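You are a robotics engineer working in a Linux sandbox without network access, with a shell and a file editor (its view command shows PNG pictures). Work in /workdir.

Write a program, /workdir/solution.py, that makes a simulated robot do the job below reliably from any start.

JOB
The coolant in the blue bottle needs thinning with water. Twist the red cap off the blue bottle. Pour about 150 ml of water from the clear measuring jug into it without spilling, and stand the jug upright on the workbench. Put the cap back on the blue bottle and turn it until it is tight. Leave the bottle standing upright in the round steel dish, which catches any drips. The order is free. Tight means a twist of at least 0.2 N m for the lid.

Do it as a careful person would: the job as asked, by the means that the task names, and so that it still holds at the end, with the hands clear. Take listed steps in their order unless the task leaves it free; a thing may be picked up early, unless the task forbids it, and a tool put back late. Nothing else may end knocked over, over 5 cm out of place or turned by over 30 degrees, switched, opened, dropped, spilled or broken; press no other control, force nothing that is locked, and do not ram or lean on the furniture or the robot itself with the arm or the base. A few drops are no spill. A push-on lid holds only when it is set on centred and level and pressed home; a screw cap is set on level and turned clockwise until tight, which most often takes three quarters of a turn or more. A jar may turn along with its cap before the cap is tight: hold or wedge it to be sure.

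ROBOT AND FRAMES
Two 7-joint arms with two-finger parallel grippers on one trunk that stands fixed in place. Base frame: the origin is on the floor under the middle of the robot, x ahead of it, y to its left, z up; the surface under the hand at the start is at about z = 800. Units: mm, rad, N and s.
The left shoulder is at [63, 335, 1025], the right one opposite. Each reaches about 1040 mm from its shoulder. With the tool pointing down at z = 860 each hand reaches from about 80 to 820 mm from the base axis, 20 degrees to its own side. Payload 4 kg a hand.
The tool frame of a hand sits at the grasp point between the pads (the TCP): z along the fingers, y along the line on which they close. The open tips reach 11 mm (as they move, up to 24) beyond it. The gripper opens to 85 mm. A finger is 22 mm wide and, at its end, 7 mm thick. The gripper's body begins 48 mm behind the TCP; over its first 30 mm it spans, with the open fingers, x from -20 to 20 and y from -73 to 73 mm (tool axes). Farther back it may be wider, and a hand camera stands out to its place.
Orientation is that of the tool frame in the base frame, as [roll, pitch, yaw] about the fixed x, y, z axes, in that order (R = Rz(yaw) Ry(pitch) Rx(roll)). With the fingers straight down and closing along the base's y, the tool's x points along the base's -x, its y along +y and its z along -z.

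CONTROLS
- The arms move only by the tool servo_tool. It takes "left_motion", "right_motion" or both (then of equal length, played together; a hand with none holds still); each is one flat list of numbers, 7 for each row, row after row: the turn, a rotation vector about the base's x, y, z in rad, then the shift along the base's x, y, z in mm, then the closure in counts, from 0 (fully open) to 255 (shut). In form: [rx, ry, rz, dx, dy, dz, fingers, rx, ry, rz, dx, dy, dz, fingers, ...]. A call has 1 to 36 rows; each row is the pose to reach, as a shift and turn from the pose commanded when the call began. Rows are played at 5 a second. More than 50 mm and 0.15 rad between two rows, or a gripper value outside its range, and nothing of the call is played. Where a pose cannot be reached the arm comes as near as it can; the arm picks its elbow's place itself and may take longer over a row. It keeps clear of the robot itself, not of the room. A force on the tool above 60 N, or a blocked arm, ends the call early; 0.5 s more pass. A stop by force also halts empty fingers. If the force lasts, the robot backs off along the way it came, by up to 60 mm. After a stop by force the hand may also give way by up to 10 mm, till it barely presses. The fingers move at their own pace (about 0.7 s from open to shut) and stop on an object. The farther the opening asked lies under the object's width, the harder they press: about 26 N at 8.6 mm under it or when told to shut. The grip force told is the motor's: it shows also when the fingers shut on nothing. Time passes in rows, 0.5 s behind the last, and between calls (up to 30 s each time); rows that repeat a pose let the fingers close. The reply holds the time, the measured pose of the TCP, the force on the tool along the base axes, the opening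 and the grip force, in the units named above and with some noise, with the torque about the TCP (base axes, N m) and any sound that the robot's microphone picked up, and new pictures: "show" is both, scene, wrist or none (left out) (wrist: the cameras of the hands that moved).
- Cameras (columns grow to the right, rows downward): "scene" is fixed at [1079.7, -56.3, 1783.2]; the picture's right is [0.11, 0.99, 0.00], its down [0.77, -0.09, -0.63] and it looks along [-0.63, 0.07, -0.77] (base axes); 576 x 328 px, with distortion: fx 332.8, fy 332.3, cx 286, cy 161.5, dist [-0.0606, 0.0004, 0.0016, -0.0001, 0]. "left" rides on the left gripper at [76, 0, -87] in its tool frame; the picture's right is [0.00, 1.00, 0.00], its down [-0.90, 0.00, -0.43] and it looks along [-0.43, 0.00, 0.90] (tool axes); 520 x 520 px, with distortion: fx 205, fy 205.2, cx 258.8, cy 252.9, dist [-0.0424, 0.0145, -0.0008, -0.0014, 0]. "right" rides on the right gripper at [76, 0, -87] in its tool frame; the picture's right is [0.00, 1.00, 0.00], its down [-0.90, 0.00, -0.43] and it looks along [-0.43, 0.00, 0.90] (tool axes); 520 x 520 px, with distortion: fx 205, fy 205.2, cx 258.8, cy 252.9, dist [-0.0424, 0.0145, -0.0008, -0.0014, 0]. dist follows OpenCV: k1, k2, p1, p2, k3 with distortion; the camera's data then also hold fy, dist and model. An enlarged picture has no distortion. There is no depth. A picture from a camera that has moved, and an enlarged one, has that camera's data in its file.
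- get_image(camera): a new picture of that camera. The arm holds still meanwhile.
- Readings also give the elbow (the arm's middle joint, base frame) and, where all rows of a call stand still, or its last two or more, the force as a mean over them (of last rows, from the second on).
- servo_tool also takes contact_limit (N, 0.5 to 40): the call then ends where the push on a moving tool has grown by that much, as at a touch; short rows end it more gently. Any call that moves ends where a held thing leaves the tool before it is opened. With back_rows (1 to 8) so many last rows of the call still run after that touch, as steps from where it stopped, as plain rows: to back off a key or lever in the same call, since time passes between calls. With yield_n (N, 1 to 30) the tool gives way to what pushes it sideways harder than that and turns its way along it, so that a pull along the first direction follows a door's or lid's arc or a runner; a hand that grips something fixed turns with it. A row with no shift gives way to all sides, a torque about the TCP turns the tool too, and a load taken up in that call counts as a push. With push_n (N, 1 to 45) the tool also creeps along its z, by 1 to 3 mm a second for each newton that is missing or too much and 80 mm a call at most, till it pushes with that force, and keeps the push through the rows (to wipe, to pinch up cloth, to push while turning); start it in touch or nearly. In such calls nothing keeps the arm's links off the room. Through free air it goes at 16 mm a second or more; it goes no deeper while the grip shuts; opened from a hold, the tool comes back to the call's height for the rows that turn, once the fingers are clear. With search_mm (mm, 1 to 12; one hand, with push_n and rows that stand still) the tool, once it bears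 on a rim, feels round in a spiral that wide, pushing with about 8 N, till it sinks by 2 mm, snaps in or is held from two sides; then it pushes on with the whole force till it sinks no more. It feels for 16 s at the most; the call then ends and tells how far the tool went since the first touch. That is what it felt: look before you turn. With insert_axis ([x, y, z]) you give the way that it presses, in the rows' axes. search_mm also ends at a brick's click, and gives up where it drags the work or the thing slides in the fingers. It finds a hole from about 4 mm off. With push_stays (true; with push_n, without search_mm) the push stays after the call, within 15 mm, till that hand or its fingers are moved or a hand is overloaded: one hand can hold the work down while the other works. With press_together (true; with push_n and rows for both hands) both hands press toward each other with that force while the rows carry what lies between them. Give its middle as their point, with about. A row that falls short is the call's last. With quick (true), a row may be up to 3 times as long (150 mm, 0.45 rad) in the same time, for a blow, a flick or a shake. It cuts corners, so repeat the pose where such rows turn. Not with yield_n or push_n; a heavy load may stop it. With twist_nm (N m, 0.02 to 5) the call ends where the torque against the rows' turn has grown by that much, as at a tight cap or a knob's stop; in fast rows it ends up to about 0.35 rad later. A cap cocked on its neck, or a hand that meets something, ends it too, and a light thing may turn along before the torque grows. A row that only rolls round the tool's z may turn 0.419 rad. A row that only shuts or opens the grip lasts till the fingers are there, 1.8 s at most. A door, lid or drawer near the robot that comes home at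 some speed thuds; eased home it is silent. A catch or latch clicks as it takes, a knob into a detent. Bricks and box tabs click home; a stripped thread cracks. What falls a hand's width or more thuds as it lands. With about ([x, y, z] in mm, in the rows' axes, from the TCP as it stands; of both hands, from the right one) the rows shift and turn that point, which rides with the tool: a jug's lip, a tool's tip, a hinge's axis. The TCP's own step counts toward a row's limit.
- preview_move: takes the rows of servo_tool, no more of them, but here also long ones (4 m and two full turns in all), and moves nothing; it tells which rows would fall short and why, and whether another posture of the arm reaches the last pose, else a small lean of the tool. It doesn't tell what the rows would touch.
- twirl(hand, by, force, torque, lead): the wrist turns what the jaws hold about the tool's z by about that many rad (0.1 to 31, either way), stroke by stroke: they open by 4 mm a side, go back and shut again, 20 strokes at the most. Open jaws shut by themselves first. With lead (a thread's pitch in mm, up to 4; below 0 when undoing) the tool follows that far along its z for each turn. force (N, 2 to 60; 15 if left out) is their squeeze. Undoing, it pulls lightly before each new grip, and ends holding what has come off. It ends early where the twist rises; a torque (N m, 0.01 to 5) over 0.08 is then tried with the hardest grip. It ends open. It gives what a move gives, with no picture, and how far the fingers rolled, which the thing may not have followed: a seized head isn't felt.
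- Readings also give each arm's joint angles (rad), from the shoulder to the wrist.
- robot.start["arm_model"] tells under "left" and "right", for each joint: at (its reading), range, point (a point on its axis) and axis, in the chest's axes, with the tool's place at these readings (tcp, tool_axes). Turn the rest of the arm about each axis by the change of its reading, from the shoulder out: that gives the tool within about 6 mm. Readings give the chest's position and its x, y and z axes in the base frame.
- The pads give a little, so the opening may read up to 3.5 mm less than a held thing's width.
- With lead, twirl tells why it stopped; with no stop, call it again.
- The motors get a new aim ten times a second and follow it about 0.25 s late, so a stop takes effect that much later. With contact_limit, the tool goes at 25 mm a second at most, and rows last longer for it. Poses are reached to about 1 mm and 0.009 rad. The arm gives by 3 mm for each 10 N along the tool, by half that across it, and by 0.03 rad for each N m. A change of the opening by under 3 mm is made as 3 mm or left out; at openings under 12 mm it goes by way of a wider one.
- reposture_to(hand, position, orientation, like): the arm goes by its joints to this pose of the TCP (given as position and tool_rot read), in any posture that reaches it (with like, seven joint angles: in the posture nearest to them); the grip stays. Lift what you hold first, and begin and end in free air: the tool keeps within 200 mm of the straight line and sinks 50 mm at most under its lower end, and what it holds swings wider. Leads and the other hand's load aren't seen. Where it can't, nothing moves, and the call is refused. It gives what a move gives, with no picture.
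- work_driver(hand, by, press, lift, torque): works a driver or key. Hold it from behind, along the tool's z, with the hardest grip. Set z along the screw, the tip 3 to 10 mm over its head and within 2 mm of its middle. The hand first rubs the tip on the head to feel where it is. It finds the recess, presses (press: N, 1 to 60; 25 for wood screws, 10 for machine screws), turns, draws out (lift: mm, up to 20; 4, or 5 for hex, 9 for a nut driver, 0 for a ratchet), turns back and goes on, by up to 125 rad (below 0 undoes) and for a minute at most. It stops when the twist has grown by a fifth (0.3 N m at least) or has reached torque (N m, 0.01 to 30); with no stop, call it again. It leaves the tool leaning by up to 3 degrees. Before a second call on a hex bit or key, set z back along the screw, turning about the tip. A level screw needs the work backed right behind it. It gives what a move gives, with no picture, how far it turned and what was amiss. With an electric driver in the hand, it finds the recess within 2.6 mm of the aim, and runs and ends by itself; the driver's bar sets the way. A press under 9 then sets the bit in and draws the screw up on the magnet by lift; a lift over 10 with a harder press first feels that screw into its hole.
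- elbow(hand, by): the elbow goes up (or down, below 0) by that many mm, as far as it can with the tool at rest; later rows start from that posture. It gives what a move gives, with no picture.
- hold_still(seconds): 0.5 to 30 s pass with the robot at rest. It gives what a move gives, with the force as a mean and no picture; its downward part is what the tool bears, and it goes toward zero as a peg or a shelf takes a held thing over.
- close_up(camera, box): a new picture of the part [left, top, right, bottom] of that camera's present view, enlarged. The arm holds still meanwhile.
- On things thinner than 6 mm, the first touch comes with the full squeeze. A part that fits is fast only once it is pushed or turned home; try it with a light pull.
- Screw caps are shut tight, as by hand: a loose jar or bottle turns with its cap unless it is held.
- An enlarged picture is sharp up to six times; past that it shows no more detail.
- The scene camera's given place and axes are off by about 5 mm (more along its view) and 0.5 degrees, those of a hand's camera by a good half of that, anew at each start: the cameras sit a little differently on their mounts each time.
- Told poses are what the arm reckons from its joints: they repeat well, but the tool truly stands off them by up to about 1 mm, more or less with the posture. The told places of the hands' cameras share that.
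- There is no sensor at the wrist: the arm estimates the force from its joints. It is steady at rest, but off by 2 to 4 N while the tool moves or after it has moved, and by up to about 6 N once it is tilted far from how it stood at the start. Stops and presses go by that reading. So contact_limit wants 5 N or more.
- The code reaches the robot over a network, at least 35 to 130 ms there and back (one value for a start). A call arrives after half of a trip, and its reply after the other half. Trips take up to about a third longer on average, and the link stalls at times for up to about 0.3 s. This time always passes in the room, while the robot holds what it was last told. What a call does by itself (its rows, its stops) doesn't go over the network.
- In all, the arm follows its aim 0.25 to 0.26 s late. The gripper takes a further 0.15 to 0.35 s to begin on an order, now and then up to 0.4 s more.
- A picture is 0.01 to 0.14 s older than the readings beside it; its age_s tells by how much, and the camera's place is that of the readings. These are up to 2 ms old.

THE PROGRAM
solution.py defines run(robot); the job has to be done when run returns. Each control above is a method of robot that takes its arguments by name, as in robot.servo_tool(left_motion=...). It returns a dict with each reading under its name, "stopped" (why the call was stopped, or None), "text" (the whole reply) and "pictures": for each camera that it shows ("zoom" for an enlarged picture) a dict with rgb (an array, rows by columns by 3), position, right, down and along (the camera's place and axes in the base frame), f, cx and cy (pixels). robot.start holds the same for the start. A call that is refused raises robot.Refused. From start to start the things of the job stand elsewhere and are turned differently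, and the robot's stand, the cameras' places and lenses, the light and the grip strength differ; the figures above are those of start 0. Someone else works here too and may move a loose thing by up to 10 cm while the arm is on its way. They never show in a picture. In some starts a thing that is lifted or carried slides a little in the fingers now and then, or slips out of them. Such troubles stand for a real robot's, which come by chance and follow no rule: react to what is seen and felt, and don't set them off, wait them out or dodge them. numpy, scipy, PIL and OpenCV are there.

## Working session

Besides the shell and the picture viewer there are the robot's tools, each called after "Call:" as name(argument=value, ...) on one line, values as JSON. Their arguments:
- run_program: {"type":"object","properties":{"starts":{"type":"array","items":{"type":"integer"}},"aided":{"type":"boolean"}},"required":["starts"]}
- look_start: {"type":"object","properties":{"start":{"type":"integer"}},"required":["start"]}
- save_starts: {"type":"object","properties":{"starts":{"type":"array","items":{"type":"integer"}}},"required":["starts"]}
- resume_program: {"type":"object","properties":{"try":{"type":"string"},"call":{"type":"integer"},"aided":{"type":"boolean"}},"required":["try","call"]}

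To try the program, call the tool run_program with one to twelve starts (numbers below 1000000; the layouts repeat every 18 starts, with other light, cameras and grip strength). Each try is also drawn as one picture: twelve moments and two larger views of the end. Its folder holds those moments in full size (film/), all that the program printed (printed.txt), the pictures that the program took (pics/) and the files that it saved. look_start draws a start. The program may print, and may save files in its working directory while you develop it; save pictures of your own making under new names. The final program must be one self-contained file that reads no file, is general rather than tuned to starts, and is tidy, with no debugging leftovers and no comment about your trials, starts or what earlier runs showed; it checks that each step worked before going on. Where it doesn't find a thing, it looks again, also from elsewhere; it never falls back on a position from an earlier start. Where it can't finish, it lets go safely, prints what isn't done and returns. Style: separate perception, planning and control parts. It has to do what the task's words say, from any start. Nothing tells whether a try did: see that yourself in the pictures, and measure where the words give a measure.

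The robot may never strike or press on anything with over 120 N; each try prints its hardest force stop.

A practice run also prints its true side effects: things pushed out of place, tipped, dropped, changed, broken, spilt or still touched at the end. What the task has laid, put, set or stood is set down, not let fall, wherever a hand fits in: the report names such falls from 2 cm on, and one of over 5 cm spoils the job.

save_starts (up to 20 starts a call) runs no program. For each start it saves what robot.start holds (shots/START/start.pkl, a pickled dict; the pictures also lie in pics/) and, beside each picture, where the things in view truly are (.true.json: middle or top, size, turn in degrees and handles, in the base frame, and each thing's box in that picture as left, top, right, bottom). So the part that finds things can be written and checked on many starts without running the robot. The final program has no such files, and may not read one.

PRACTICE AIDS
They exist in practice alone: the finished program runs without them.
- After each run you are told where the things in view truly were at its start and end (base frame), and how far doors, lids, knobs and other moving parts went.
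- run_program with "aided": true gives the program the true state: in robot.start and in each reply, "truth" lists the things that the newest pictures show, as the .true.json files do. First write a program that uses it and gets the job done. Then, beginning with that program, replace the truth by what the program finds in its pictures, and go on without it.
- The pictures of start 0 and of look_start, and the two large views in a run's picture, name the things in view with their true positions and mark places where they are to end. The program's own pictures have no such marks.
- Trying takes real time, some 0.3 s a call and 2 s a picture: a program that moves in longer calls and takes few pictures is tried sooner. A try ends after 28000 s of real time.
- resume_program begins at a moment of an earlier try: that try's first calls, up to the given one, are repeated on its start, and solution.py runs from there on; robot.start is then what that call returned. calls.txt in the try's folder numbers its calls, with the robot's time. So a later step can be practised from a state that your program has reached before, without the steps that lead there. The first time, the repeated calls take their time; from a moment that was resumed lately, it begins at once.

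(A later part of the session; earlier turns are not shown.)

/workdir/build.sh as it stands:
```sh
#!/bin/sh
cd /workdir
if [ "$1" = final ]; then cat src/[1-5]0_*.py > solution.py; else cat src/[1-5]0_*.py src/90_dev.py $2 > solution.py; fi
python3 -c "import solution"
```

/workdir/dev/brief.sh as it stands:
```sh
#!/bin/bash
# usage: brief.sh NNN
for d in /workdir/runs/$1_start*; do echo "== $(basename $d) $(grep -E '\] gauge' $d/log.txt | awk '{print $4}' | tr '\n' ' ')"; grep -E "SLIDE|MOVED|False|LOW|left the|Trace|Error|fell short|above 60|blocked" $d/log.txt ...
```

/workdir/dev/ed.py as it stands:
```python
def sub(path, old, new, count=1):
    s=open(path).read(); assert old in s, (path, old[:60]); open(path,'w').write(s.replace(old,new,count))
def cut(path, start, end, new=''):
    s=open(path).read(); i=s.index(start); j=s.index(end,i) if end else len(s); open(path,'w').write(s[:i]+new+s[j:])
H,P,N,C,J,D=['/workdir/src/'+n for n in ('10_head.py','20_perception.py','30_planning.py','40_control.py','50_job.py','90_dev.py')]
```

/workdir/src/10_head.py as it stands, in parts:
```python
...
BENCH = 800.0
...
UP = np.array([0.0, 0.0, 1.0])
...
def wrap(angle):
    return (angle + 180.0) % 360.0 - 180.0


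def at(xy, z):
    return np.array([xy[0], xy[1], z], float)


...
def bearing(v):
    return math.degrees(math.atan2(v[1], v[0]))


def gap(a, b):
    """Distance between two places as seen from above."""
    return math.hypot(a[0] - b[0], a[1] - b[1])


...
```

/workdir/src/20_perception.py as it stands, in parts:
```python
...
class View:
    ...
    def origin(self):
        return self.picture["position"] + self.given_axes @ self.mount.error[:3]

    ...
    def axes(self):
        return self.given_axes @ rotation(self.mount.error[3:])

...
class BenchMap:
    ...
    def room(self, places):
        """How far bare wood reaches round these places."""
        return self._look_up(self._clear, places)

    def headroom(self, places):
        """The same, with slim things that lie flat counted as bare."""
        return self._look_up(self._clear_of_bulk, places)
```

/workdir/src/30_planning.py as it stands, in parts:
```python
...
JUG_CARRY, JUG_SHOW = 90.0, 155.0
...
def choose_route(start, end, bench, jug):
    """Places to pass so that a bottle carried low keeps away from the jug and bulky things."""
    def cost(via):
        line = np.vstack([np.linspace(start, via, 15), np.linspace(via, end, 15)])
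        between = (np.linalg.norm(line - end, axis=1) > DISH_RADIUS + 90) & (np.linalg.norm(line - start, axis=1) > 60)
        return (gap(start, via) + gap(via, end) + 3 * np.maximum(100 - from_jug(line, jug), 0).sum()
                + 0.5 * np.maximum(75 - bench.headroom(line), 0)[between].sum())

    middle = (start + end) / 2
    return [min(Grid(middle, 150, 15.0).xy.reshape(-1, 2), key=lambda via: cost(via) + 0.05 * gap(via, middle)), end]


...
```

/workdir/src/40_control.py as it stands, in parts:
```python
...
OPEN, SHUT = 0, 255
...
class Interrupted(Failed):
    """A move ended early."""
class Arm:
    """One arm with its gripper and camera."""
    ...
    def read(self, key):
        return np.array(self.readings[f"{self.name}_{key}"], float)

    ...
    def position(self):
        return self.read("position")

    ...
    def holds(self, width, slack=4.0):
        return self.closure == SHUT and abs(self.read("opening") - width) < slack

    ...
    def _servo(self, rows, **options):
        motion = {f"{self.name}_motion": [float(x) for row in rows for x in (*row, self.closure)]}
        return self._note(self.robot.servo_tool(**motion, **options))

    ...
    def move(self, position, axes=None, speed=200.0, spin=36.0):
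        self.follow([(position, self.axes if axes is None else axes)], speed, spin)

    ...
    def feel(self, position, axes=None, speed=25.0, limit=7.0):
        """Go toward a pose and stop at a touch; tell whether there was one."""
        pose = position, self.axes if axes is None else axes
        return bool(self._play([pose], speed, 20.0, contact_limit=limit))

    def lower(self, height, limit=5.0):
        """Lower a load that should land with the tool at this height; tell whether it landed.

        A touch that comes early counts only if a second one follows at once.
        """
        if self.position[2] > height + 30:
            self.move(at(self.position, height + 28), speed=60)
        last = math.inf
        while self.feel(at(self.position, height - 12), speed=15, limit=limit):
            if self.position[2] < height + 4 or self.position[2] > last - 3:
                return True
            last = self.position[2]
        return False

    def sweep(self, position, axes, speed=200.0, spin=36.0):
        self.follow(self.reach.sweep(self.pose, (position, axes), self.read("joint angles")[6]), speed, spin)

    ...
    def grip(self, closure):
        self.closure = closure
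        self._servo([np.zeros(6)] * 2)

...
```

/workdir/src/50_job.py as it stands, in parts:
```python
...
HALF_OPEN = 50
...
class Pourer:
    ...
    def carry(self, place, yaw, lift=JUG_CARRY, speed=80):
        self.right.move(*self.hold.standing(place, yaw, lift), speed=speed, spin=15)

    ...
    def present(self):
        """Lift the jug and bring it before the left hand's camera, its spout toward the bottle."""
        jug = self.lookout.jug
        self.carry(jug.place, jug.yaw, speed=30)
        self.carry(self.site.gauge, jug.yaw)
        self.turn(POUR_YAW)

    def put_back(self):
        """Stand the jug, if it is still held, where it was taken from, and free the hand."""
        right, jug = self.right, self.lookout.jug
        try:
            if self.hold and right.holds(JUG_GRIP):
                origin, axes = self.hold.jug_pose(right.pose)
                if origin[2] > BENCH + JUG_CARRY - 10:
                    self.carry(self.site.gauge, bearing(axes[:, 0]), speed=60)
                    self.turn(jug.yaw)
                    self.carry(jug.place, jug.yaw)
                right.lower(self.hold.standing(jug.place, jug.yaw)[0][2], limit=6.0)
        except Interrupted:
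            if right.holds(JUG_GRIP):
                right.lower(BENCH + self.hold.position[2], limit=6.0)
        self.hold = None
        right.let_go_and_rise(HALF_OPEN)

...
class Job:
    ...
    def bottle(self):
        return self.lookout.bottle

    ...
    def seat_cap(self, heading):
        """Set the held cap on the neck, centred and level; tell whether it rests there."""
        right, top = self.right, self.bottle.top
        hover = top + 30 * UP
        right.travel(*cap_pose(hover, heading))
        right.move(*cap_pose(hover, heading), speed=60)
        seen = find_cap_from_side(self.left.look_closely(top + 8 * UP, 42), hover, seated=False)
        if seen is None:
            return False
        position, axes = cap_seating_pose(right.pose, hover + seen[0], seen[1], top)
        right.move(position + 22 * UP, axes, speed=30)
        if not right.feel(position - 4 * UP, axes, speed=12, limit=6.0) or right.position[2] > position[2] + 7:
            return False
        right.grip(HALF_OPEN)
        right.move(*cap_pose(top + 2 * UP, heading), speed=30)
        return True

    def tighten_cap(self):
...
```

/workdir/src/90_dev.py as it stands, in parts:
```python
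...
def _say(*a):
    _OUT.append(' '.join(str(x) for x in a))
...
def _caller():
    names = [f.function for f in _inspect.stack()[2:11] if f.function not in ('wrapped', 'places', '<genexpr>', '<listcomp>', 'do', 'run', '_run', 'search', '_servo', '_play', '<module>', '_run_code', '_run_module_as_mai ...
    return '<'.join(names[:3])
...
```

Call:
run_program(starts=[108,109,110,111,112,113,114,115,116,117,118,119], aided=true)

```text
start 108: the program ran to its end; ended at 379 s after 170 calls; force stops 0; side effects: none; picture: runs/023_start108/film.png
truly, at the start (base frame, mm): coolant bottle middle [523.0, -48.0, 911.0], turned -20.0 degrees; measuring jug middle [412.0, -254.0, 872.0], turned -142.0 degrees; workbench top [733.0, 326.0, 800.0], turned -90.0 degrees; steel parts dish middle [675.0, -120.0, 821.0], turned -90.0 degrees; lid middle [523.0, -48.0, 1015.0], turned -20.0 degrees
truly, at the end (base frame, mm): coolant bottle middle [736.0, -168.0, 925.0], turned -95.0 degrees; measuring jug middle [415.0, -255.0, 872.0], turned -143.0 degrees; workbench top [733.0, 326.0, 800.0], turned -90.0 degrees; steel parts dish middle [734.0, -166.0, 821.0], turned -91.0 degrees; lid middle [736.0, -168.0, 1029.0], turned 84.0 degrees; new pump inlet nut middle [711.0, 93.0, 937.0], turned to -0.0 degrees (shut 0.0, open 360.0); extension bar middle [602.0, 100.0, 807.0], turned 2.0 degrees; new pump soap barb middle [803.0, 15.0, 880.0], slid to 0.0 (shut 0.0, open 0.0); spanner middle [625.0, 330.0, 804.0], turned -86.0 degrees; pliers middle [623.0, -312.0, 808.0], turned -82.0 degrees; socket middle [719.0, 222.0, 813.0], turned -55.0 degrees; socket middle [715.0, 258.0, 813.0], turned -75.0 degrees; funnel middle [920.0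, -130.0, 862.0], turned -60.0 degrees; socket middle [719.0, 294.0, 813.0], turned -95.0 degrees; new pump middle [800.0, 100.0, 876.0], turned 110.0 degrees; socket middle [715.0, 330.0, 813.0], turned -115.0 degrees
truly, parts that move: new pump inlet nut turns from 0 (shut) to 360 (open) degrees: -0 at the start, -0 to -0 on the way, -0 at the end; new pump soap barb slides from 0 (shut) to 0 (open) mm: 0 at the start, 0 to 0 on the way, 0 at the end
Poured about 156 ml.
The job is done.

start 109: the program ran to its end; ended at 375 s after 163 calls; force stops 0; side effects: none; picture: runs/023_start109/film.png
truly, at the start (base frame, mm): coolant bottle middle [576.0, 27.0, 911.0], turned 130.0 degrees; measuring jug middle [542.0, -211.0, 872.0], turned 159.0 degrees; workbench top [833.0, 226.0, 800.0], turned -90.0 degrees; steel parts dish middle [775.0, -220.0, 821.0], turned -90.0 degrees; lid middle [576.0, 27.0, 1015.0], turned 130.0 degrees
truly, at the end (base frame, mm): coolant bottle middle [774.0, -222.0, 925.0], turned 83.0 degrees; measuring jug middle [541.0, -211.0, 872.0], turned 159.0 degrees; workbench top [833.0, 226.0, 800.0], turned -90.0 degrees; steel parts dish middle [775.0, -220.0, 821.0], turned -90.0 degrees; lid middle [774.0, -222.0, 1029.0], turned -51.0 degrees; new pump inlet nut middle [811.0, -7.0, 937.0], turned to -0.0 degrees (shut 0.0, open 360.0); new pump soap barb middle [903.0, -85.0, 880.0], slid to 0.0 (shut 0.0, open 0.0); pliers middle [722.0, -412.0, 808.0], turned -82.0 degrees; new pump middle [900.0, 0.0, 876.0], turned 110.0 degrees; spanner middle [725.0, 230.0, 804.0], turned -86.0 degrees; extension bar middle [702.0, 0.0, 807.0], turned 2.0 degrees; funnel middle [1020.0, -230.0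, 862.0], turned -60.0 degrees; socket middle [815.0, 230.0, 813.0], turned -115.0 degrees; socket middle [815.0, 158.0, 813.0], turned -75.0 degrees; socket middle [819.0, 194.0, 813.0], turned -95.0 degrees; socket middle [819.0, 122.0, 813.0], turned -55.0 degrees
truly, parts that move: new pump inlet nut turns from 0 (shut) to 360 (open) degrees: -0 at the start, -0 to -0 on the way, -0 at the end; new pump soap barb slides from 0 (shut) to 0 (open) mm: 0 at the start, 0 to 0 on the way, 0 at the end
Poured about 151 ml.
The job is done.

start 110: the program ran to its end; ended at 378 s after 164 calls; force stops 0; side effects: none; picture: runs/023_start110/film.png
truly, at the start (base frame, mm): coolant bottle middle [417.0, -64.0, 911.0], turned -115.0 degrees; measuring jug middle [482.0, -258.0, 872.0], turned 97.0 degrees; workbench top [783.0, 276.0, 800.0], turned -90.0 degrees; steel parts dish middle [739.0, -172.0, 821.0], turned -85.0 degrees; lid middle [417.0, -64.0, 1015.0], turned -115.0 degrees
truly, at the end (base frame, mm): coolant bottle middle [738.0, -170.0, 925.0], turned -96.0 degrees; measuring jug middle [481.0, -255.0, 872.0], turned 98.0 degrees; workbench top [783.0, 276.0, 800.0], turned -90.0 degrees; steel parts dish middle [739.0, -172.0, 821.0], turned -85.0 degrees; lid middle [738.0, -170.0, 1029.0], turned 84.0 degrees; new pump inlet nut middle [761.0, 43.0, 937.0], turned to -0.0 degrees (shut 0.0, open 360.0); new pump soap barb middle [853.0, -35.0, 880.0], slid to 0.0 (shut 0.0, open 0.0); extension bar middle [652.0, 50.0, 807.0], turned 2.0 degrees; spanner middle [675.0, 280.0, 804.0], turned -86.0 degrees; pliers middle [672.0, -362.0, 808.0], turned -82.0 degrees; new pump middle [850.0, 50.0, 876.0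], turned 110.0 degrees; funnel middle [970.0, -180.0, 862.0], turned -60.0 degrees; socket middle [765.0, 208.0, 813.0], turned -75.0 degrees; socket middle [769.0, 172.0, 813.0], turned -55.0 degrees; socket middle [769.0, 244.0, 813.0], turned -95.0 degrees; socket middle [765.0, 280.0, 813.0], turned -115.0 degrees
truly, parts that move: new pump inlet nut turns from 0 (shut) to 360 (open) degrees: -0 at the start, -0 to -0 on the way, -0 at the end; new pump soap barb slides from 0 (shut) to 0 (open) mm: 0 at the start, 0 to 0 on the way, 0 at the end
Poured about 167 ml.
The job is done.

start 111: the program ran to its end; ended at 489 s after 212 calls; force stops 0; side effects: none; picture: runs/023_start111/film.png
truly, at the start (base frame, mm): coolant bottle middle [547.0, 105.0, 911.0], turned -59.0 degrees; measuring jug middle [575.0, -285.0, 872.0], turned 124.0 degrees; workbench top [833.0, 326.0, 800.0], turned -90.0 degrees; steel parts dish middle [775.0, -120.0, 821.0], turned -90.0 degrees; lid middle [547.0, 105.0, 1015.0], turned -59.0 degrees
truly, at the end (base frame, mm): coolant bottle middle [774.0, -119.0, 925.0], turned -95.0 degrees; measuring jug middle [594.0, -247.0, 872.0], turned -33.0 degrees; workbench top [833.0, 326.0, 800.0], turned -90.0 degrees; steel parts dish middle [775.0, -120.0, 821.0], turned -90.0 degrees; lid middle [774.0, -119.0, 1029.0], turned 95.0 degrees; new pump inlet nut middle [811.0, 93.0, 937.0], turned to -0.0 degrees (shut 0.0, open 360.0); new pump soap barb middle [903.0, 15.0, 880.0], slid to 0.0 (shut 0.0, open 0.0); extension bar middle [702.0, 100.0, 807.0], turned 2.0 degrees; pliers middle [723.0, -312.0, 808.0], turned -82.0 degrees; new pump middle [900.0, 100.0, 876.0], turned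 110.0 degrees; spanner middle [725.0, 330.0, 804.0], turned -86.0 degrees; funnel middle [1020.0, -130.0, 862.0], turned -60.0 degrees; socket middle [819.0, 222.0, 813.0], turned -55.0 degrees; socket middle [815.0, 258.0, 813.0], turned -75.0 degrees; socket middle [819.0, 294.0, 813.0], turned -95.0 degrees; socket middle [815.0, 330.0, 813.0], turned -115.0 degrees
truly, parts that move: new pump inlet nut turns from 0 (shut) to 360 (open) degrees: -0 at the start, -0 to -0 on the way, -0 at the end; new pump soap barb slides from 0 (shut) to 0 (open) mm: 0 at the start, 0 to 0 on the way, 0 at the end
Poured about 158 ml.
The job is done.

start 112: the program ran to its end; ended at 375 s after 161 calls; force stops 0; side effects: none; picture: runs/023_start112/film.png
truly, at the start (base frame, mm): coolant bottle middle [543.0, -156.0, 911.0], turned 24.0 degrees; measuring jug middle [567.0, -311.0, 872.0], turned -180.0 degrees; workbench top [833.0, 276.0, 800.0], turned -90.0 degrees; steel parts dish middle [807.0, -175.0, 821.0], turned -170.0 degrees; lid middle [543.0, -156.0, 1015.0], turned 24.0 degrees
truly, at the end (base frame, mm): coolant bottle middle [806.0, -175.0, 925.0], turned 84.0 degrees; measuring jug middle [567.0, -311.0, 872.0], turned -179.0 degrees; workbench top [833.0, 276.0, 800.0], turned -90.0 degrees; steel parts dish middle [807.0, -175.0, 821.0], turned -170.0 degrees; lid middle [806.0, -175.0, 1029.0], turned -41.0 degrees; new pump inlet nut middle [811.0, 43.0, 937.0], turned to -0.0 degrees (shut 0.0, open 360.0); new pump soap barb middle [903.0, -35.0, 880.0], slid to 0.0 (shut 0.0, open 0.0); new pump middle [900.0, 50.0, 876.0], turned 110.0 degrees; pliers middle [722.0, -362.0, 808.0], turned -82.0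 degrees; spanner middle [725.0, 280.0, 804.0], turned -86.0 degrees; extension bar middle [702.0, 50.0, 807.0], turned 2.0 degrees; funnel middle [1020.0, -180.0, 862.0], turned -60.0 degrees; socket middle [815.0, 208.0, 813.0], turned -75.0 degrees; socket middle [819.0, 172.0, 813.0], turned -55.0 degrees; socket middle [819.0, 244.0, 813.0], turned -95.0 degrees; socket middle [815.0, 280.0, 813.0], turned -115.0 degrees
truly, parts that move: new pump inlet nut turns from 0 (shut) to 360 (open) degrees: -0 at the start, -0 to -0 on the way, -0 at the end; new pump soap barb slides from 0 (shut) to 0 (open) mm: 0 at the start, 0 to 0 on the way, 0 at the end
Poured about 152 ml.
The job is done.

start 113: the program ran to its end; ended at 419 s after 196 calls; force stops 0; side effects: none; picture: runs/023_start113/film.png
truly, at the start (base frame, mm): coolant bottle middle [495.0, -260.0, 911.0], turned -25.0 degrees; measuring jug middle [460.0, -428.0, 872.0], turned -46.0 degrees; workbench top [783.0, 226.0, 800.0], turned -90.0 degrees; steel parts dish middle [725.0, -220.0, 821.0], turned -90.0 degrees; lid middle [495.0, -260.0, 1015.0], turned -25.0 degrees
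truly, at the end (base frame, mm): coolant bottle middle [724.0, -221.0, 925.0], turned -95.0 degrees; measuring jug middle [459.0, -427.0, 872.0], turned -52.0 degrees; workbench top [783.0, 226.0, 800.0], turned -90.0 degrees; steel parts dish middle [725.0, -220.0, 821.0], turned -90.0 degrees; lid middle [724.0, -221.0, 1029.0], turned 50.0 degrees; new pump inlet nut middle [761.0, -7.0, 937.0], turned to -0.0 degrees (shut 0.0, open 360.0); new pump soap barb middle [853.0, -85.0, 880.0], slid to 0.0 (shut 0.0, open 0.0); spanner middle [675.0, 230.0, 804.0], turned -86.0 degrees; pliers middle [672.0, -412.0, 808.0], turned -82.0 degrees; new pump middle [850.0, 0.0, 876.0], turned 110.0 degrees; extension bar middle [652.0, 0.0, 807.0], turned 2.0 degrees; socket middle [765.0, 158.0, 813.0], turned -75.0 degrees; funnel middle [970.0, -230.0, 862.0], turned -60.0 degrees; socket middle [769.0, 194.0, 813.0], turned -95.0 degrees; socket middle [765.0, 230.0, 813.0], turned -115.0 degrees; socket middle [769.0, 122.0, 813.0], turned -55.0 degrees
truly, parts that move: new pump inlet nut turns from 0 (shut) to 360 (open) degrees: -0 at the start, -0 to -0 on the way, -0 at the end; new pump soap barb slides from 0 (shut) to 0 (open) mm: 0 at the start, 0 to 0 on the way, 0 at the end
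Poured about 153 ml.
The job is done.

start 114: the program ran to its end; ended at 369 s after 161 calls; force stops 0; side effects: none; picture: runs/023_start114/film.png
truly, at the start (base frame, mm): coolant bottle middle [494.0, -90.0, 911.0], turned 3.0 degrees; measuring jug middle [482.0, -302.0, 872.0], turned 60.0 degrees; workbench top [833.0, 326.0, 800.0], turned -90.0 degrees; steel parts dish middle [775.0, -120.0, 821.0], turned -90.0 degrees; lid middle [494.0, -90.0, 1015.0], turned 3.0 degrees
truly, at the end (base frame, mm): coolant bottle middle [776.0, -119.0, 925.0], turned 82.0 degrees; measuring jug middle [483.0, -301.0, 872.0], turned 61.0 degrees; workbench top [833.0, 326.0, 800.0], turned -90.0 degrees; steel parts dish middle [775.0, -120.0, 821.0], turned -90.0 degrees; lid middle [776.0, -119.0, 1029.0], turned -98.0 degrees; new pump inlet nut middle [811.0, 93.0, 937.0], turned to -0.0 degrees (shut 0.0, open 360.0); new pump soap barb middle [903.0, 15.0, 880.0], slid to 0.0 (shut 0.0, open 0.0); extension bar middle [702.0, 100.0, 807.0], turned 2.0 degrees; pliers middle [723.0, -312.0, 808.0], turned -82.0 degrees; new pump middle [900.0, 100.0, 876.0], turned 110.0 degrees; spanner middle [725.0, 330.0, 804.0], turned -86.0 degrees; funnel middle [1020.0, -130.0, 862.0], turned -60.0 degrees; socket middle [819.0, 222.0, 813.0], turned -55.0 degrees; socket middle [815.0, 258.0, 813.0], turned -75.0 degrees; socket middle [819.0, 294.0, 813.0], turned -95.0 degrees; socket middle [815.0, 330.0, 813.0], turned -115.0 degrees
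truly, parts that move: new pump inlet nut turns from 0 (shut) to 360 (open) degrees: -0 at the start, -0 to -0 on the way, -0 at the end; new pump soap barb slides from 0 (shut) to 0 (open) mm: 0 at the start, 0 to 0 on the way, 0 at the end
Poured about 142 ml.
The job is done.

start 115: the program ran to its end; ended at 499 s after 214 calls; force stops 0; side effects: none; picture: runs/023_start115/film.png
truly, at the start (base frame, mm): coolant bottle middle [387.0, -112.0, 911.0], turned -40.0 degrees; measuring jug middle [416.0, -331.0, 872.0], turned -173.0 degrees; workbench top [733.0, 326.0, 800.0], turned -90.0 degrees; steel parts dish middle [675.0, -120.0, 821.0], turned -90.0 degrees; lid middle [387.0, -112.0, 1015.0], turned -40.0 degrees
truly, at the end (base frame, mm): coolant bottle middle [673.0, -119.0, 925.0], turned -94.0 degrees; measuring jug middle [405.0, -333.0, 872.0], turned -171.0 degrees; workbench top [733.0, 326.0, 800.0], turned -90.0 degrees; steel parts dish middle [675.0, -120.0, 821.0], turned -90.0 degrees; lid middle [673.0, -119.0, 1029.0], turned 135.0 degrees; new pump inlet nut middle [711.0, 93.0, 937.0], turned to -0.0 degrees (shut 0.0, open 360.0); extension bar middle [602.0, 100.0, 807.0], turned 2.0 degrees; new pump soap barb middle [803.0, 15.0, 880.0], slid to 0.0 (shut 0.0, open 0.0); spanner middle [625.0, 330.0, 804.0], turned -86.0 degrees; pliers middle [623.0, -312.0, 808.0], turned -82.0 degrees; socket middle [719.0, 222.0, 813.0], turned -55.0 degrees; new pump middle [800.0, 100.0, 876.0], turned 110.0 degrees; socket middle [715.0, 258.0, 813.0], turned -75.0 degrees; socket middle [719.0, 294.0, 813.0], turned -95.0 degrees; socket middle [715.0, 330.0, 813.0], turned -115.0 degrees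; funnel middle [920.0, -130.0, 862.0], turned -60.0 degrees
truly, parts that move: new pump inlet nut turns from 0 (shut) to 360 (open) degrees: -0 at the start, -0 to -0 on the way, -0 at the end; new pump soap barb slides from 0 (shut) to 0 (open) mm: 0 at the start, 0 to 0 on the way, 0 at the end
Poured about 144 ml.
The job is done.

start 116: the program ran to its end; ended at 347 s after 160 calls; force stops 0; side effects: none; picture: runs/023_start116/film.png
truly, at the start (base frame, mm): coolant bottle middle [480.0, -99.0, 911.0], turned -136.0 degrees; measuring jug middle [503.0, -381.0, 872.0], turned 2.0 degrees; workbench top [832.0, 277.0, 800.0], turned -90.0 degrees; steel parts dish middle [709.0, -171.0, 821.0], turned 0.0 degrees; lid middle [480.0, -99.0, 1015.0], turned -137.0 degrees
truly, at the end (base frame, mm): coolant bottle middle [712.0, -170.0, 925.0], turned -96.0 degrees; measuring jug middle [502.0, -380.0, 872.0], turned 2.0 degrees; workbench top [832.0, 277.0, 800.0], turned -90.0 degrees; steel parts dish middle [709.0, -171.0, 821.0], turned 0.0 degrees; lid middle [712.0, -170.0, 1029.0], turned 91.0 degrees; new pump inlet nut middle [811.0, 43.0, 937.0], turned to -0.0 degrees (shut 0.0, open 360.0); extension bar middle [702.0, 50.0, 807.0], turned 2.0 degrees; new pump soap barb middle [903.0, -34.0, 880.0], slid to 0.0 (shut 0.0, open 0.0); pliers middle [723.0, -362.0, 808.0], turned -82.0 degrees; spanner middle [725.0, 280.0, 804.0], turned -86.0 degrees; new pump middle [900.0, 50.0, 876.0], turned 110.0 degrees; socket middle [819.0, 172.0, 813.0], turned -55.0 degrees; socket middle [815.0, 208.0, 813.0], turned -75.0 degrees; socket middle [819.0, 244.0, 813.0], turned -95.0 degrees; funnel middle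 [1020.0, -180.0, 862.0], turned -60.0 degrees; socket middle [815.0, 280.0, 813.0], turned -115.0 degrees
truly, parts that move: new pump inlet nut turns from 0 (shut) to 360 (open) degrees: -0 at the start, -0 to -0 on the way, -0 at the end; new pump soap barb slides from 0 (shut) to 0 (open) mm: 0 at the start, 0 to 0 on the way, 0 at the end
Poured about 156 ml.
The job is done.

start 117: the program ran to its end; ended at 370 s after 160 calls; force stops 0; side effects: none; picture: runs/023_start117/film.png
truly, at the start (base frame, mm): coolant bottle middle [429.0, -159.0, 911.0], turned -118.0 degrees; measuring jug middle [390.0, -370.0, 872.0], turned -25.0 degrees; workbench top [733.0, 226.0, 800.0], turned -90.0 degrees; steel parts dish middle [675.0, -220.0, 821.0], turned -90.0 degrees; lid middle [429.0, -159.0, 1015.0], turned -118.0 degrees
truly, at the end (base frame, mm): coolant bottle middle [674.0, -221.0, 925.0], turned -96.0 degrees; measuring jug middle [391.0, -371.0, 872.0], turned -25.0 degrees; workbench top [733.0, 226.0, 800.0], turned -90.0 degrees; steel parts dish middle [675.0, -220.0, 821.0], turned -90.0 degrees; lid middle [674.0, -221.0, 1029.0], turned 135.0 degrees; new pump inlet nut middle [711.0, -7.0, 937.0], turned to -0.0 degrees (shut 0.0, open 360.0); spanner middle [625.0, 230.0, 804.0], turned -86.0 degrees; new pump soap barb middle [803.0, -85.0, 880.0], slid to 0.0 (shut 0.0, open 0.0); extension bar middle [602.0, 0.0, 807.0], turned 2.0 degrees; socket middle [715.0, 158.0, 813.0], turned -75.0 degrees; socket middle [719.0, 194.0, 813.0], turned -95.0 degrees; socket middle [715.0, 230.0, 813.0], turned -115.0 degrees; pliers middle [622.0, -412.0, 808.0], turned -82.0 degrees; socket middle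 [719.0, 122.0, 813.0], turned -55.0 degrees; new pump middle [800.0, 0.0, 876.0], turned 110.0 degrees; funnel middle [920.0, -230.0, 862.0], turned -60.0 degrees
truly, parts that move: new pump inlet nut turns from 0 (shut) to 360 (open) degrees: -0 at the start, -0 to -0 on the way, -0 at the end; right washer wheel turns from 0 (shut) to 360 (open) degrees: 0 at the start, 0 to 0 on the way, 0 at the end; new pump soap barb slides from 0 (shut) to 0 (open) mm: 0 at the start, 0 to 0 on the way, 0 at the end
Poured about 143 ml.
The job is done.

start 118: the program ran to its end; ended at 497 s after 223 calls; force stops 0; side effects: none; picture: runs/023_start118/film.png
truly, at the start (base frame, mm): coolant bottle middle [383.0, -97.0, 911.0], turned -73.0 degrees; measuring jug middle [447.0, -437.0, 872.0], turned -16.0 degrees; workbench top [733.0, 226.0, 800.0], turned -90.0 degrees; steel parts dish middle [675.0, -220.0, 821.0], turned -90.0 degrees; lid middle [383.0, -97.0, 1015.0], turned -73.0 degrees
truly, at the end (base frame, mm): coolant bottle middle [673.0, -218.0, 925.0], turned -95.0 degrees; measuring jug middle [449.0, -438.0, 872.0], turned -16.0 degrees; workbench top [733.0, 226.0, 800.0], turned -90.0 degrees; steel parts dish middle [675.0, -220.0, 821.0], turned -90.0 degrees; lid middle [673.0, -218.0, 1029.0], turned 130.0 degrees; new pump inlet nut middle [711.0, -7.0, 937.0], turned to -0.0 degrees (shut 0.0, open 360.0); new pump soap barb middle [803.0, -85.0, 880.0], slid to 0.0 (shut 0.0, open 0.0); spanner middle [625.0, 230.0, 804.0], turned -86.0 degrees; extension bar middle [602.0, 0.0, 807.0], turned 2.0 degrees; socket middle [715.0, 158.0, 813.0], turned -75.0 degrees; pliers middle [622.0, -412.0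, 808.0], turned -82.0 degrees; socket middle [719.0, 194.0, 813.0], turned -95.0 degrees; socket middle [715.0, 230.0, 813.0], turned -115.0 degrees; new pump middle [800.0, 0.0, 876.0], turned 110.0 degrees; socket middle [719.0, 122.0, 813.0], turned -55.0 degrees; funnel middle [920.0, -230.0, 862.0], turned -60.0 degrees
truly, parts that move: new pump inlet nut turns from 0 (shut) to 360 (open) degrees: -0 at the start, -0 to -0 on the way, -0 at the end; right washer wheel turns from 0 (shut) to 360 (open) degrees: 0 at the start, 0 to 0 on the way, 0 at the end; new pump soap barb slides from 0 (shut) to 0 (open) mm: 0 at the start, 0 to 0 on the way, 0 at the end
Poured about 151 ml.
The job is done.

start 119: the program ran to its end; ended at 349 s after 157 calls; force stops 0; side effects: none; picture: runs/023_start119/film.png
truly, at the start (base frame, mm): coolant bottle middle [412.0, 47.0, 911.0], turned 35.0 degrees; measuring jug middle [440.0, -214.0, 872.0], turned -84.0 degrees; workbench top [733.0, 226.0, 800.0], turned -90.0 degrees; steel parts dish middle [675.0, -220.0, 821.0], turned -90.0 degrees; lid middle [412.0, 47.0, 1015.0], turned 35.0 degrees
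truly, at the end (base frame, mm): coolant bottle middle [673.0, -220.0, 925.0], turned 85.0 degrees; measuring jug middle [441.0, -213.0, 872.0], turned -83.0 degrees; workbench top [733.0, 226.0, 800.0], turned -90.0 degrees; steel parts dish middle [675.0, -220.0, 821.0], turned -90.0 degrees; lid middle [673.0, -220.0, 1029.0], turned -54.0 degrees; new pump inlet nut middle [711.0, -7.0, 937.0], turned to -0.0 degrees (shut 0.0, open 360.0); new pump soap barb middle [803.0, -85.0, 880.0], slid to 0.0 (shut 0.0, open 0.0); spanner middle [625.0, 230.0, 804.0], turned -86.0 degrees; pliers middle [622.0, -412.0, 808.0], turned -82.0 degrees; new pump middle [800.0, 0.0, 876.0], turned 110.0 degrees; socket middle [715.0, 230.0, 813.0], turned -115.0 degrees; socket middle [719.0, 194.0, 813.0], turned -95.0 degrees; socket middle [715.0, 158.0, 813.0], turned -75.0 degrees; extension bar middle [602.0, 0.0, 807.0], turned 2.0 degrees; socket middle [719.0, 122.0, 813.0], turned -55.0 degrees; funnel middle [920.0, -230.0, 862.0], turned -60.0 degrees
truly, parts that move: new pump inlet nut turns from 0 (shut) to 360 (open) degrees: -0 at the start, -0 to -0 on the way, -0 at the end; right washer wheel turns from 0 (shut) to 360 (open) degrees: 0 at the start, 0 to 0 on the way, 0 at the end; new pump soap barb slides from 0 (shut) to 0 (open) mm: 0 at the start, 0 to 0 on the way, 0 at the end
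Poured about 156 ml.
The job is done.
```

```bash
cd /workdir && dev/brief.sh 023
```

```text
== 023_start108 341.3 185.7 
  MOVED [66 t155] steel parts dish [ 675. -120.  821.] [ 734. -166.  821.] 0 hand [ 589.7  -40.5 1070.9] move<travel<go_to_look
  SLIDE [85 t202] measuring jug [1.1 0.9 9.8] 51 48.7 pour<add<pour_water
  SLIDE [127 t293] lid [ 0.3 -0.5 -4. ] 0 39.1 feel<seat_cap<recap
== 023_start109 372.4 220.9 
== 023_start110 357.7 190.9 
  SLIDE [81 t190] measuring jug [ 0.3 -0.6  5.9] 1 49.2 turn<present<add
  SLIDE [107 t261] measuring jug [1.4 1.9 3.1] 1 48.8 move<carry<put_back
== 023_start111 396.6 388.4 238.8 
  SLIDE [80 t186] measuring jug [-2.4  2.  35.3] 5 47.6 move<carry<present
  SLIDE [82 t196] measuring jug [0.1 1.3 3.5] 5 47.2 turn<present<add
  SLIDE [98 t241] measuring jug [-0.5 -0.   3.9] 3 45.2 turn<put_back<add
  SLIDE [113 t274] measuring jug [-2.1  1.5 30.9] 5 48.0 move<carry<present
  [116 t288] servo_tool turn<present<add | stopped in row 24 (right hand): the held thing left the tool; the commanded pose is now the measured one  R [651.5, -273.7, 998
  SLIDE [157 t380] measuring jug [2.  1.1 8.2] 2 48.8 move<lower<put_back
== 023_start112 309.5 157.1 
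== 023_start113 297.5 144.5 
  [20 t40] servo_tool move<carry_bottle<bring_bottle | stopped in row 6 (right hand): the held thing left the tool; the commanded pose is now the measured one  R [492.5, 
  [33 t58] servo_tool move<carry_bottle<bring_bottle | stopped in row 1 (right hand): the held thing left the tool; the commanded pose is now the measured one  R [486.1, 
  [45 t75] servo_tool move<carry_bottle<bring_bottle | stopped in row 4 (right hand): the held thing left the tool; the commanded pose is now the measured one  R [482.9, 
  SLIDE [95 t189] lid [ 0.1 -0.4 -5.6] 0 38.9 sweep<travel<park_cap
  SLIDE [120 t249] measuring jug [0.4 0.3 4. ] 52 49.1 pour<add<pour_water
  SLIDE [140 t303] measuring jug [-1.   0.3  3.8] 0 48.3 move<carry<put_back
== 023_start114 336.6 194.3 
  SLIDE [82 t193] measuring jug [0.4 0.4 3.9] 1 49.2 wait<gauge<add
  SLIDE [123 t288] lid [ 0.3 -0.4 -4.2] 0 39.3 move<travel<seat_cap
== 023_start115 300.0 300.8 300.0 156.1 
  SLIDE [61 t143] lid [ 1.3  0.5 -3.4] 1 38.8 sweep<travel<park_cap
  [80 t179] servo_tool move<carry<present | stopped in row 9 (right hand): the held thing left the tool; the commanded pose is now the measured one  R [356.3, -336.7, 962
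  SLIDE [94 t213] measuring jug [ 0.6 -0.3  5.1] 1 48.8 turn<present<add
  SLIDE [104 t243] measuring jug [ 1.4  0.7 10.4] 2 47.7 pour<add<pour_water
  SLIDE [131 t312] measuring jug [-0.2  0.3  5.6] 2 48.8 turn<present<add
  SLIDE [181 t428] lid [-1.3  1.  -3.2] 0 38.8 feel<seat_cap<recap
== 023_start116 332.2 176.7 
  SLIDE [78 t174] measuring jug [0.5 0.9 8.8] 2 48.8 move<carry<present
== 023_start117 314.8 171.6 
== 023_start118 344.5 193.7 
[124 t279] seat_cap False ([480.0, 22.0, 1034.0], 45.0, 0) ([479.0, 22.0, 911.0], -95.0, 0)
[146 t326] seat_cap False ([480.0, 22.0, 1034.0], 49.0, 0) ([479.0, 22.0, 911.0], -95.0, 0)
[168 t375] seat_cap False ([480.0, 22.0, 1034.0], 52.0, 1) ([479.0, 22.0, 911.0], -95.0, 0)
== 023_start119 338.0 181.7 
  SLIDE [56 t124] lid [ 1.9 -3.  -0.1] 0 39.6 feel<uncap
  SLIDE [92 t215] measuring jug [0.2 0.1 5.6] 2 48.8 pour<add<pour_water
```

```bash
cd /workdir && sed -n '/take  /,$p' runs/023_start111/log.txt | sed -n 1,42p | cut -c1-220; echo; sed -n '/locate_loose_cap/,/recap /p' runs/023_start118/log.txt | cut -c1-200; echo; sed -n 1,22p runs/023_start113/log.txt | cut -c1-230
```

```text
[79 t183] take  
  SLIDE [80 t186] measuring jug [-2.4  2.  35.3] 5 47.6 move<carry<present
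  SLIDE [82 t196] measuring jug [0.1 1.3 3.5] 5 47.2 turn<present<add
[86 t209] measure_hold True hold [-2.  0. 27.] pitch 3.7 w47.2 tilt 3.7 z 123 err [ 1.4 -1.1  6.9] T5
[89 t214] measure_hold True hold [-1.4  0.  35.4] pitch 3.9 w47.2 tilt 1.2 z 146 err [ 0.9 -0.9 -1.9] T3
[92 t218] measure_hold True hold [-1.2  0.  35.4] pitch 3.9 w47.2 tilt 1.2 z 146 err [ 0.9 -0.9 -1.9] T3
[95 t222] measure_hold True hold [-1.2  0.  35.4] pitch 3.9 w47.2 tilt 0.8 z 145 err [ 1.3 -0.9 -2.3] T2
[95 t222] gauge 396.6 
  SLIDE [98 t241] measuring jug [-0.5 -0.   3.9] 3 45.2 turn<put_back<add
  [101 t247] servo_tool feel<lower<put_back | touch  R [539.8, -232.0, 947.2] 45.2
[103 t250] put_back  
[106 t257] locate_jug  err [0.1 0.3] -0.3 s0.98 ([578.0, -281.0, 872.0], 130.0, 0)
[109 t265] confirm_jug True 
[112 t271] take  
  SLIDE [113 t274] measuring jug [-2.1  1.5 30.9] 5 48.0 move<carry<present
  [116 t288] servo_tool turn<present<add | stopped in row 24 (right hand): the held thing left the tool; the commanded pose is now the measured one  R [651.5, -273.7, 998.6] 3.6
[118 t291] put_back  
[121 t295] locate_jug  err [-0.2  1.4] -0.6 s0.92 ([591.0, -249.0, 872.0], -34.0, 0)
[124 t299] confirm_jug True 
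[127 t306] take  
[133 t318] measure_hold True hold [0.9 0.  0.4] pitch 0.1 w50.0 tilt 0.2 z 155 err [ 0.8 -0.4 -0.9] T0
[136 t322] measure_hold True hold [0.6 0.  0.6] pitch 0.1 w50.0 tilt 0.1 z 148 err [ 1.2 -0.5 -1.3] T0
[136 t322] gauge 388.4 
[138 t331] measure_hold True hold [0.7 0.  0.2] pitch 0.1 w50.0 tilt 46.7 z 202 err [ 1.6 -0.2 -0.6] T46
[147 t363] pour 62.7 
[150 t367] measure_hold True hold [0.8 0.  0.6] pitch 0.1 w50.0 tilt 0.5 z 154 err [ 0.7 -0.8 -0.4] T1
[153 t371] measure_hold True hold [0.7 0.  0.9] pitch 0.2 w50.0 tilt 0.1 z 167 err [ 0.9 -0.6 -1. ] T0
[153 t371] gauge 238.8 
[153 t371] add 157.8 
  SLIDE [157 t380] measuring jug [2.  1.1 8.2] 2 48.8 move<lower<put_back
  [158 t382] servo_tool feel<lower<put_back | touch  R [641.7, -283.8, 916.8] 48.8
  [159 t384] servo_tool feel<lower<put_back | touch  R [642.0, -282.5, 916.1] 48.8
[161 t387] put_back  
[164 t391] locate_jug  err [-0.8  0.6] 0.4 s0.98 ([594.0, -247.0, 872.0], -33.0, 0)
[166 t394] locate_loose_cap  err [-0.1 -0.3] ([597.0, -60.0, 811.0], -2.0, 0)
[173 t406] fetch_cap  
  hover cap (array([ 0.6,  1. , -0.4]), array([-0. , -0.1, -0. ])) true (array([ 0.2, -0.1,  0. ]), 0)
  [179 t416] servo_tool feel<seat_cap<recap | touch  R [487.2, 18.5, 1031.3] 39.6
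[181 t419] seat_cap True ([488.0, 19.0, 1019.0], 5.0, 0) ([488.0, 19.0, 912.0], -95.0, 0)
  [182 t450] twirl twirl<tighten_cap<recap | the twist at the wrist rose to the torque asked for ['fingers rolled: 4.73', 'strokes: 4'] R [487.3, 18.6, 1028.2] 58.4
[185 t452] cap_on_neck [ 0.   0.1 -0.1] 0.1 
[185 t452] tighten_cap True 

[111 t254] locate_loose_cap  err [ 0.4 -0.6] ([409.0, -117.0, 811.0], -48.0, 0)
[118 t269] fetch_cap  
  hover cap (array([-1.8,  0.9,  0.9]), array([0. , 0.6, 0. ])) true (array([-2.,  1.,  1.]), 0)
  [124 t279] servo_tool feel<seat_cap<recap | touch  R [480.8, 21.9, 1046.9] 39.1
[133 t301] locate_loose_cap  err [0.1 0.1] ([411.0, -117.0, 811.0], -45.0, 0)
[140 t316] fetch_cap  
  hover cap (array([-0.3, -0.4, -1.7]), array([0. , 0.7, 0. ])) true (array([ 0., -0., -1.]), 0)
  [146 t326] servo_tool feel<seat_cap<recap | touch  R [481.0, 21.9, 1047.3] 39.1
[155 t350] locate_loose_cap  err [-0.1  0.3] ([411.0, -118.0, 811.0], -41.0, 0)
[162 t364] fetch_cap  
  hover cap (array([-0.8, -0.5, -0.2]), array([0. , 0.3, 0. ])) true (array([-1., -1.,  0.]), 1)
  [168 t375] servo_tool feel<seat_cap<recap | touch  R [480.5, 22.5, 1047.9] 39.1
[177 t398] locate_loose_cap  err [0.7 0.1] ([410.0, -117.0, 811.0], -38.0, 0)
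[184 t412] fetch_cap  
  hover cap (array([-0.1, -0.5,  0.2]), array([0. , 0.6, 0. ])) true (array([ 0., -1.,  0.]), 0)
  [190 t424] servo_tool feel<seat_cap<recap | touch  R [479.3, 22.2, 1031.2] 39.5

[5 t20] locate_jug  err [-0.4  1.9] -0.1 s0.94 ([460.0, -428.0, 872.0], -46.0, 0)
[7 t23] locate_bottle  err [0.1 0.3] 0.5 ([495.0, -260.0, 911.0], -25.0, 0)
[12 t29] locate_bottle  err [0.1 0.3] 0.5 ([495.0, -260.0, 911.0], -25.0, 0)
[18 t37] take_bottle True err [0.3 0.5] 0.5 ([495.0, -260.0, 911.0], -25.0, 0)
  [20 t40] servo_tool move<carry_bottle<bring_bottle | stopped in row 6 (right hand): the held thing left the tool; the commanded pose is now the measured one  R [492.5, -170.4, 1055.3] 0.0
[24 t45] locate_bottle  err [0.2 0.4] -0.5 ([492.0, -220.0, 911.0], -29.0, 0)
[30 t53] take_bottle True err [ 0.2 -0.2] -0.5 ([492.0, -219.0, 912.0], -29.0, 0)
  [33 t58] servo_tool move<carry_bottle<bring_bottle | stopped in row 1 (right hand): the held thing left the tool; the commanded pose is now the measured one  R [486.1, -91.3, 1052.7] 0.0
[37 t62] locate_bottle  err [0.2 0.7] 0.0 ([481.0, -97.0, 911.0], -28.0, 0)
[43 t71] take_bottle True err [0.5 0.8] 0.0 ([481.0, -97.0, 911.0], -28.0, 0)
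  [45 t75] servo_tool move<carry_bottle<bring_bottle | stopped in row 4 (right hand): the held thing left the tool; the commanded pose is now the measured one  R [482.9, -39.2, 1051.2] 0.0
[49 t80] locate_bottle  err [ 0.5 -0.3] -2.5 ([480.0, -36.0, 911.0], -29.0, 0)
[55 t89] take_bottle True err [0.8 0.3] -2.5 ([480.0, -36.0, 912.0], -29.0, 0)
  [60 t99] servo_tool feel<lower<set_down | touch  R [480.8, 19.0, 1029.2] 39.3
[64 t105] locate_bottle  err [-0.1  0.5] 0.0 ([480.0, 19.0, 911.0], -93.0, 0)
[74 t120] calibrate_camera True err [-0.2  0.1] 0.0 ([480.0, 19.0, 911.0], -93.0, 0)
[85 t136] grasp_side True err [-0.3  0.5] 0.0 ([480.0, 19.0, 911.0], -93.0, 0) 56.7 Lmount [0.2 1.3 3.8]
  [92 t181] twirl twirl<uncap | it has come off its thread and is still held ['fingers rolled: -5.952', 'strokes: 4'] R [478.6, 18.5, 1037.0] 38.9
  SLIDE [92 t181] coolant bottle [-1.4 -1.4  8.2] 0 38.9 twirl<uncap
  SLIDE [95 t189] lid [ 0.1 -0.4 -5.6] 0 38.9 sweep<travel<park_cap
  [98 t200] servo_tool feel<lower<set_down | touch  R [588.9, -60.2, 822.2] 38.9
[100 t203] park_cap  
```

```bash
cd /workdir/dev && python3 - <<'E'
from ed import *
cut(C,'        if self.position[2] > height + 30:','            if self.position[2] < height + 4','''        if self.position[2] > height + 60:
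            self.move(at(self.position, height + 50), speed=60)
        last = math.inf
        while self.feel(at(self.position, height - 12), speed=15, limit=limit):
''')
sub(C,'''    def sweep(self, position, axes, speed=200.0, spin=36.0):''','''    def feel_round(self):
        """Press lightly on a rim and circle till what is held sinks over it."""
        self._servo([np.zeros(6)] * 5, push_n=8.0, search_mm=4.0)

    def sweep(self, position, axes, speed=200.0, spin=36.0):''')
cut(J,'        if not right.feel(position - 4 * UP, axes, speed=12, limit=6.0)','        right.grip(HALF_OPEN)','''        right.feel(position - 4 * UP, axes, speed=12, limit=6.0)
        if right.position[2] > position[2] + 7:
            right.feel_round()
        if right.position[2] > position[2] + 7:
            return False
''')
sub(J,'''        self.carry(jug.place, jug.yaw, speed=30)
''','''        width = self.right.read("opening")
        self.carry(jug.place, jug.yaw, speed=30)
        if not self.right.holds(width, slack=1.4):
            raise Interrupted("the jug has slid far down")
''')
sub(J,'''                if origin[2] > BENCH + JUG_CARRY - 10:
''','''                if gap(origin, jug.place) > 10 or abs(wrap(bearing(axes[:, 0]) - jug.yaw)) > 5:
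''')
sub(N,'''                + 0.5 * np.maximum(75 - bench.headroom(line), 0)[between].sum())''','''                + 0.5 * np.maximum(75 - bench.headroom(line), 0)[between].sum()
                + 0.3 * np.maximum(65 - bench.room(line), 0)[between].sum())''')
sub(N,'keeps away from the jug and bulky things.','keeps away from the jug and, if it can, over bare wood.')
E
cat > exp13.py <<'E'

def _exp(robot):
    rd = dict(robot.start); R = Arm.__new__(Arm); R.robot, R.readings, R.name, R.closure = robot, rd, 'right', SHUT
    p0 = R.position
    for off in ([2.5, 0, 0], [0, -3, 0], [-3, 1.5, 0], [0, 4, 0]):
        R.move(p0 + 8 * UP + off, speed=30); R.move(p0 + off, speed=30)
        R.feel(p0 + off - 26 * UP, speed=12, limit=6.0); a = R.position
        if a[2] > 1036: R.feel_round()
        print(off, a, R.position, R.read('contact_force'), R.readings['time'], [l for l in R.readings['text'].split('\n') if not l.startswith(('left', 'right', 'chest', 'time', 'truth'))])
        R.move(at(R.position, p0[2] + 5), speed=30)
_run = _exp
E
cd .. && ./build.sh dev dev/exp13.py; grep -n "" runs/023_start118/calls.txt | sed -n 188,191p
```

```text
188:188 419.4 s close_up
189:189 421.1 s servo_tool
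190:190 423.5 s servo_tool
191:191 425.0 s servo_tool
```

Call:
resume_program(try="023_start118", call=189, aided=true)

```text
start 118: the program ran to its end; ended at 477 s after 20 calls; force stops 0; side effects: motor oil is still touched; motor oil/cap is still touched; picture: runs/024_start118/film.png
truly, at the start (base frame, mm): coolant bottle middle [383.0, -97.0, 911.0], turned -73.0 degrees; measuring jug middle [447.0, -437.0, 872.0], turned -16.0 degrees; workbench top [733.0, 226.0, 800.0], turned -90.0 degrees; steel parts dish middle [675.0, -220.0, 821.0], turned -90.0 degrees; lid middle [383.0, -97.0, 1015.0], turned -73.0 degrees
truly, at the end (base frame, mm): coolant bottle middle [479.0, 22.0, 912.0], turned -95.0 degrees; measuring jug middle [449.0, -438.0, 872.0], turned -16.0 degrees; workbench top [733.0, 226.0, 800.0], turned -90.0 degrees; steel parts dish middle [675.0, -220.0, 821.0], turned -90.0 degrees; lid middle [479.0, 22.0, 1042.0], turned 55.0 degrees; extension bar middle [602.0, 0.0, 807.0], turned 2.0 degrees; new pump inlet nut middle [711.0, -7.0, 937.0], turned to -0.0 degrees (shut 0.0, open 360.0); spanner middle [625.0, 230.0, 804.0], turned -86.0 degrees; socket middle [719.0, 122.0, 813.0], turned -55.0 degrees; socket middle [715.0, 158.0, 813.0], turned -75.0 degrees; socket middle [719.0, 194.0, 813.0], turned -95.0 degrees; socket middle [715.0, 230.0, 813.0], turned -115.0 degrees; new pump middle [800.0, 0.0, 876.0], turned 110.0 degrees
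truly, parts that move: new pump inlet nut turns from 0 (shut) to 360 (open) degrees: -0 at the start, -0 to -0 on the way, -0 at the end; right washer wheel turns from 0 (shut) to 360 (open) degrees: 0 at the start, 0 to 0 on the way, 0 at the end
[2.5, 0, 0] [ 482.2   22.4 1046.8] [ 478.7   22.1 1031.4] [-0.2  0.7 -1.9] 433.9 ['the right tool went since the first touch: [-3.3, 0.0, -15.4]', 'stopped in row 5 (right hand): it sank and bears again, or is held from two sides; the commanded pose is now the measured one']
[0, -3, 0] [ 479.2   19.5 1046.6] [ 479.    22.4 1031.4] [-0.2 -0.8 -1.4] 445.1 ['the right tool went since the first touch: [-0.6, 2.9, -15.3]', 'stopped in row 5 (right hand): it sank and bears again, or is held from two sides; the commanded pose is now the measured one']
[-3, 1.5, 0] [ 476.    23.9 1046.8] [ 478.9   21.5 1031.2] [-0.9  1.6 -0.8] 462.0 ['the right tool went since the first touch: [2.7, -2.2, -15.4]', 'stopped in row 5 (right hand): it sank and bears again, or is held from two sides; the commanded pose is now the measured one']
[0, 4, 0] [ 479.5   26.9 1046.8] [ 478.8   22.2 1031.3] [ 0.4  0.8 -1.4] 475.3 ['the right tool went since the first touch: [-0.4, -4.8, -15.5]', 'stopped in row 5 (right hand): it sank and bears again, or is held from two sides; the commanded pose is now the measured one']
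```

```bash
cd /workdir && cat > dev/exp14.py <<'E'

_ONCE = {}
def _nth(key, n=1):
    _ONCE[key] = _ONCE.get(key, 0) + 1
    hit = _ONCE[key] == n
    if hit: _say('  INJECT', key)
    return hit
def _patch(cls, name, f):
    old = getattr(cls, name); setattr(cls, name, lambda self, *a, **k: f(old, self, *a, **k))
def _a(old, self, *a):
    if _nth('A'): self.bottle.place = self.bottle.place + [-45, 55]
    return old(self, *a)
_patch(Job, 'take_bottle', _a)
def _b(old, self, top, slack=12):
    if slack == 6 and _nth('B', 3): return None
    return old(self, top, slack)
_patch(Lookout, 'confirm_cap', _b)
def _c(old, self):
    r = old(self)
    if 'take' in _caller() and _nth('C'): r.place = r.place + [60, 60]
    return r
_patch(Lookout, 'locate_jug', _c)
def _d(old, self, volume, end, most):
    return old(self, volume, end - (1.8 if _nth('D') else 0), most)
_patch(Pourer, 'pour', _d)
def _f(old, self):
    r = old(self)
    return False if _nth('F') else r
_patch(Job, 'tighten_cap', _f)
def _g(old, self):
    if _nth('G'): self.lookout.cap = self.lookout.cap + [-30, -90]
    return old(self)
_patch(Job, 'fetch_cap', _g)
def _h(old, self, *a):
    if _nth('H'): self.lookout.dish = self.lookout.dish + [-10, -75]
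    return old(self, *a)
_patch(Job, 'carry_to_dish', _h)
def _i(old, self):
    r = old(self); return False if _nth('I') else r
_patch(Lookout, 'confirm_dish', _i)
def _j(old, self):
    r = old(self); return False if r and _nth('J') else r
_patch(Job, 'in_dish', _j)
E
./build.sh dev dev/exp14.py
```

```text
(no output)
```

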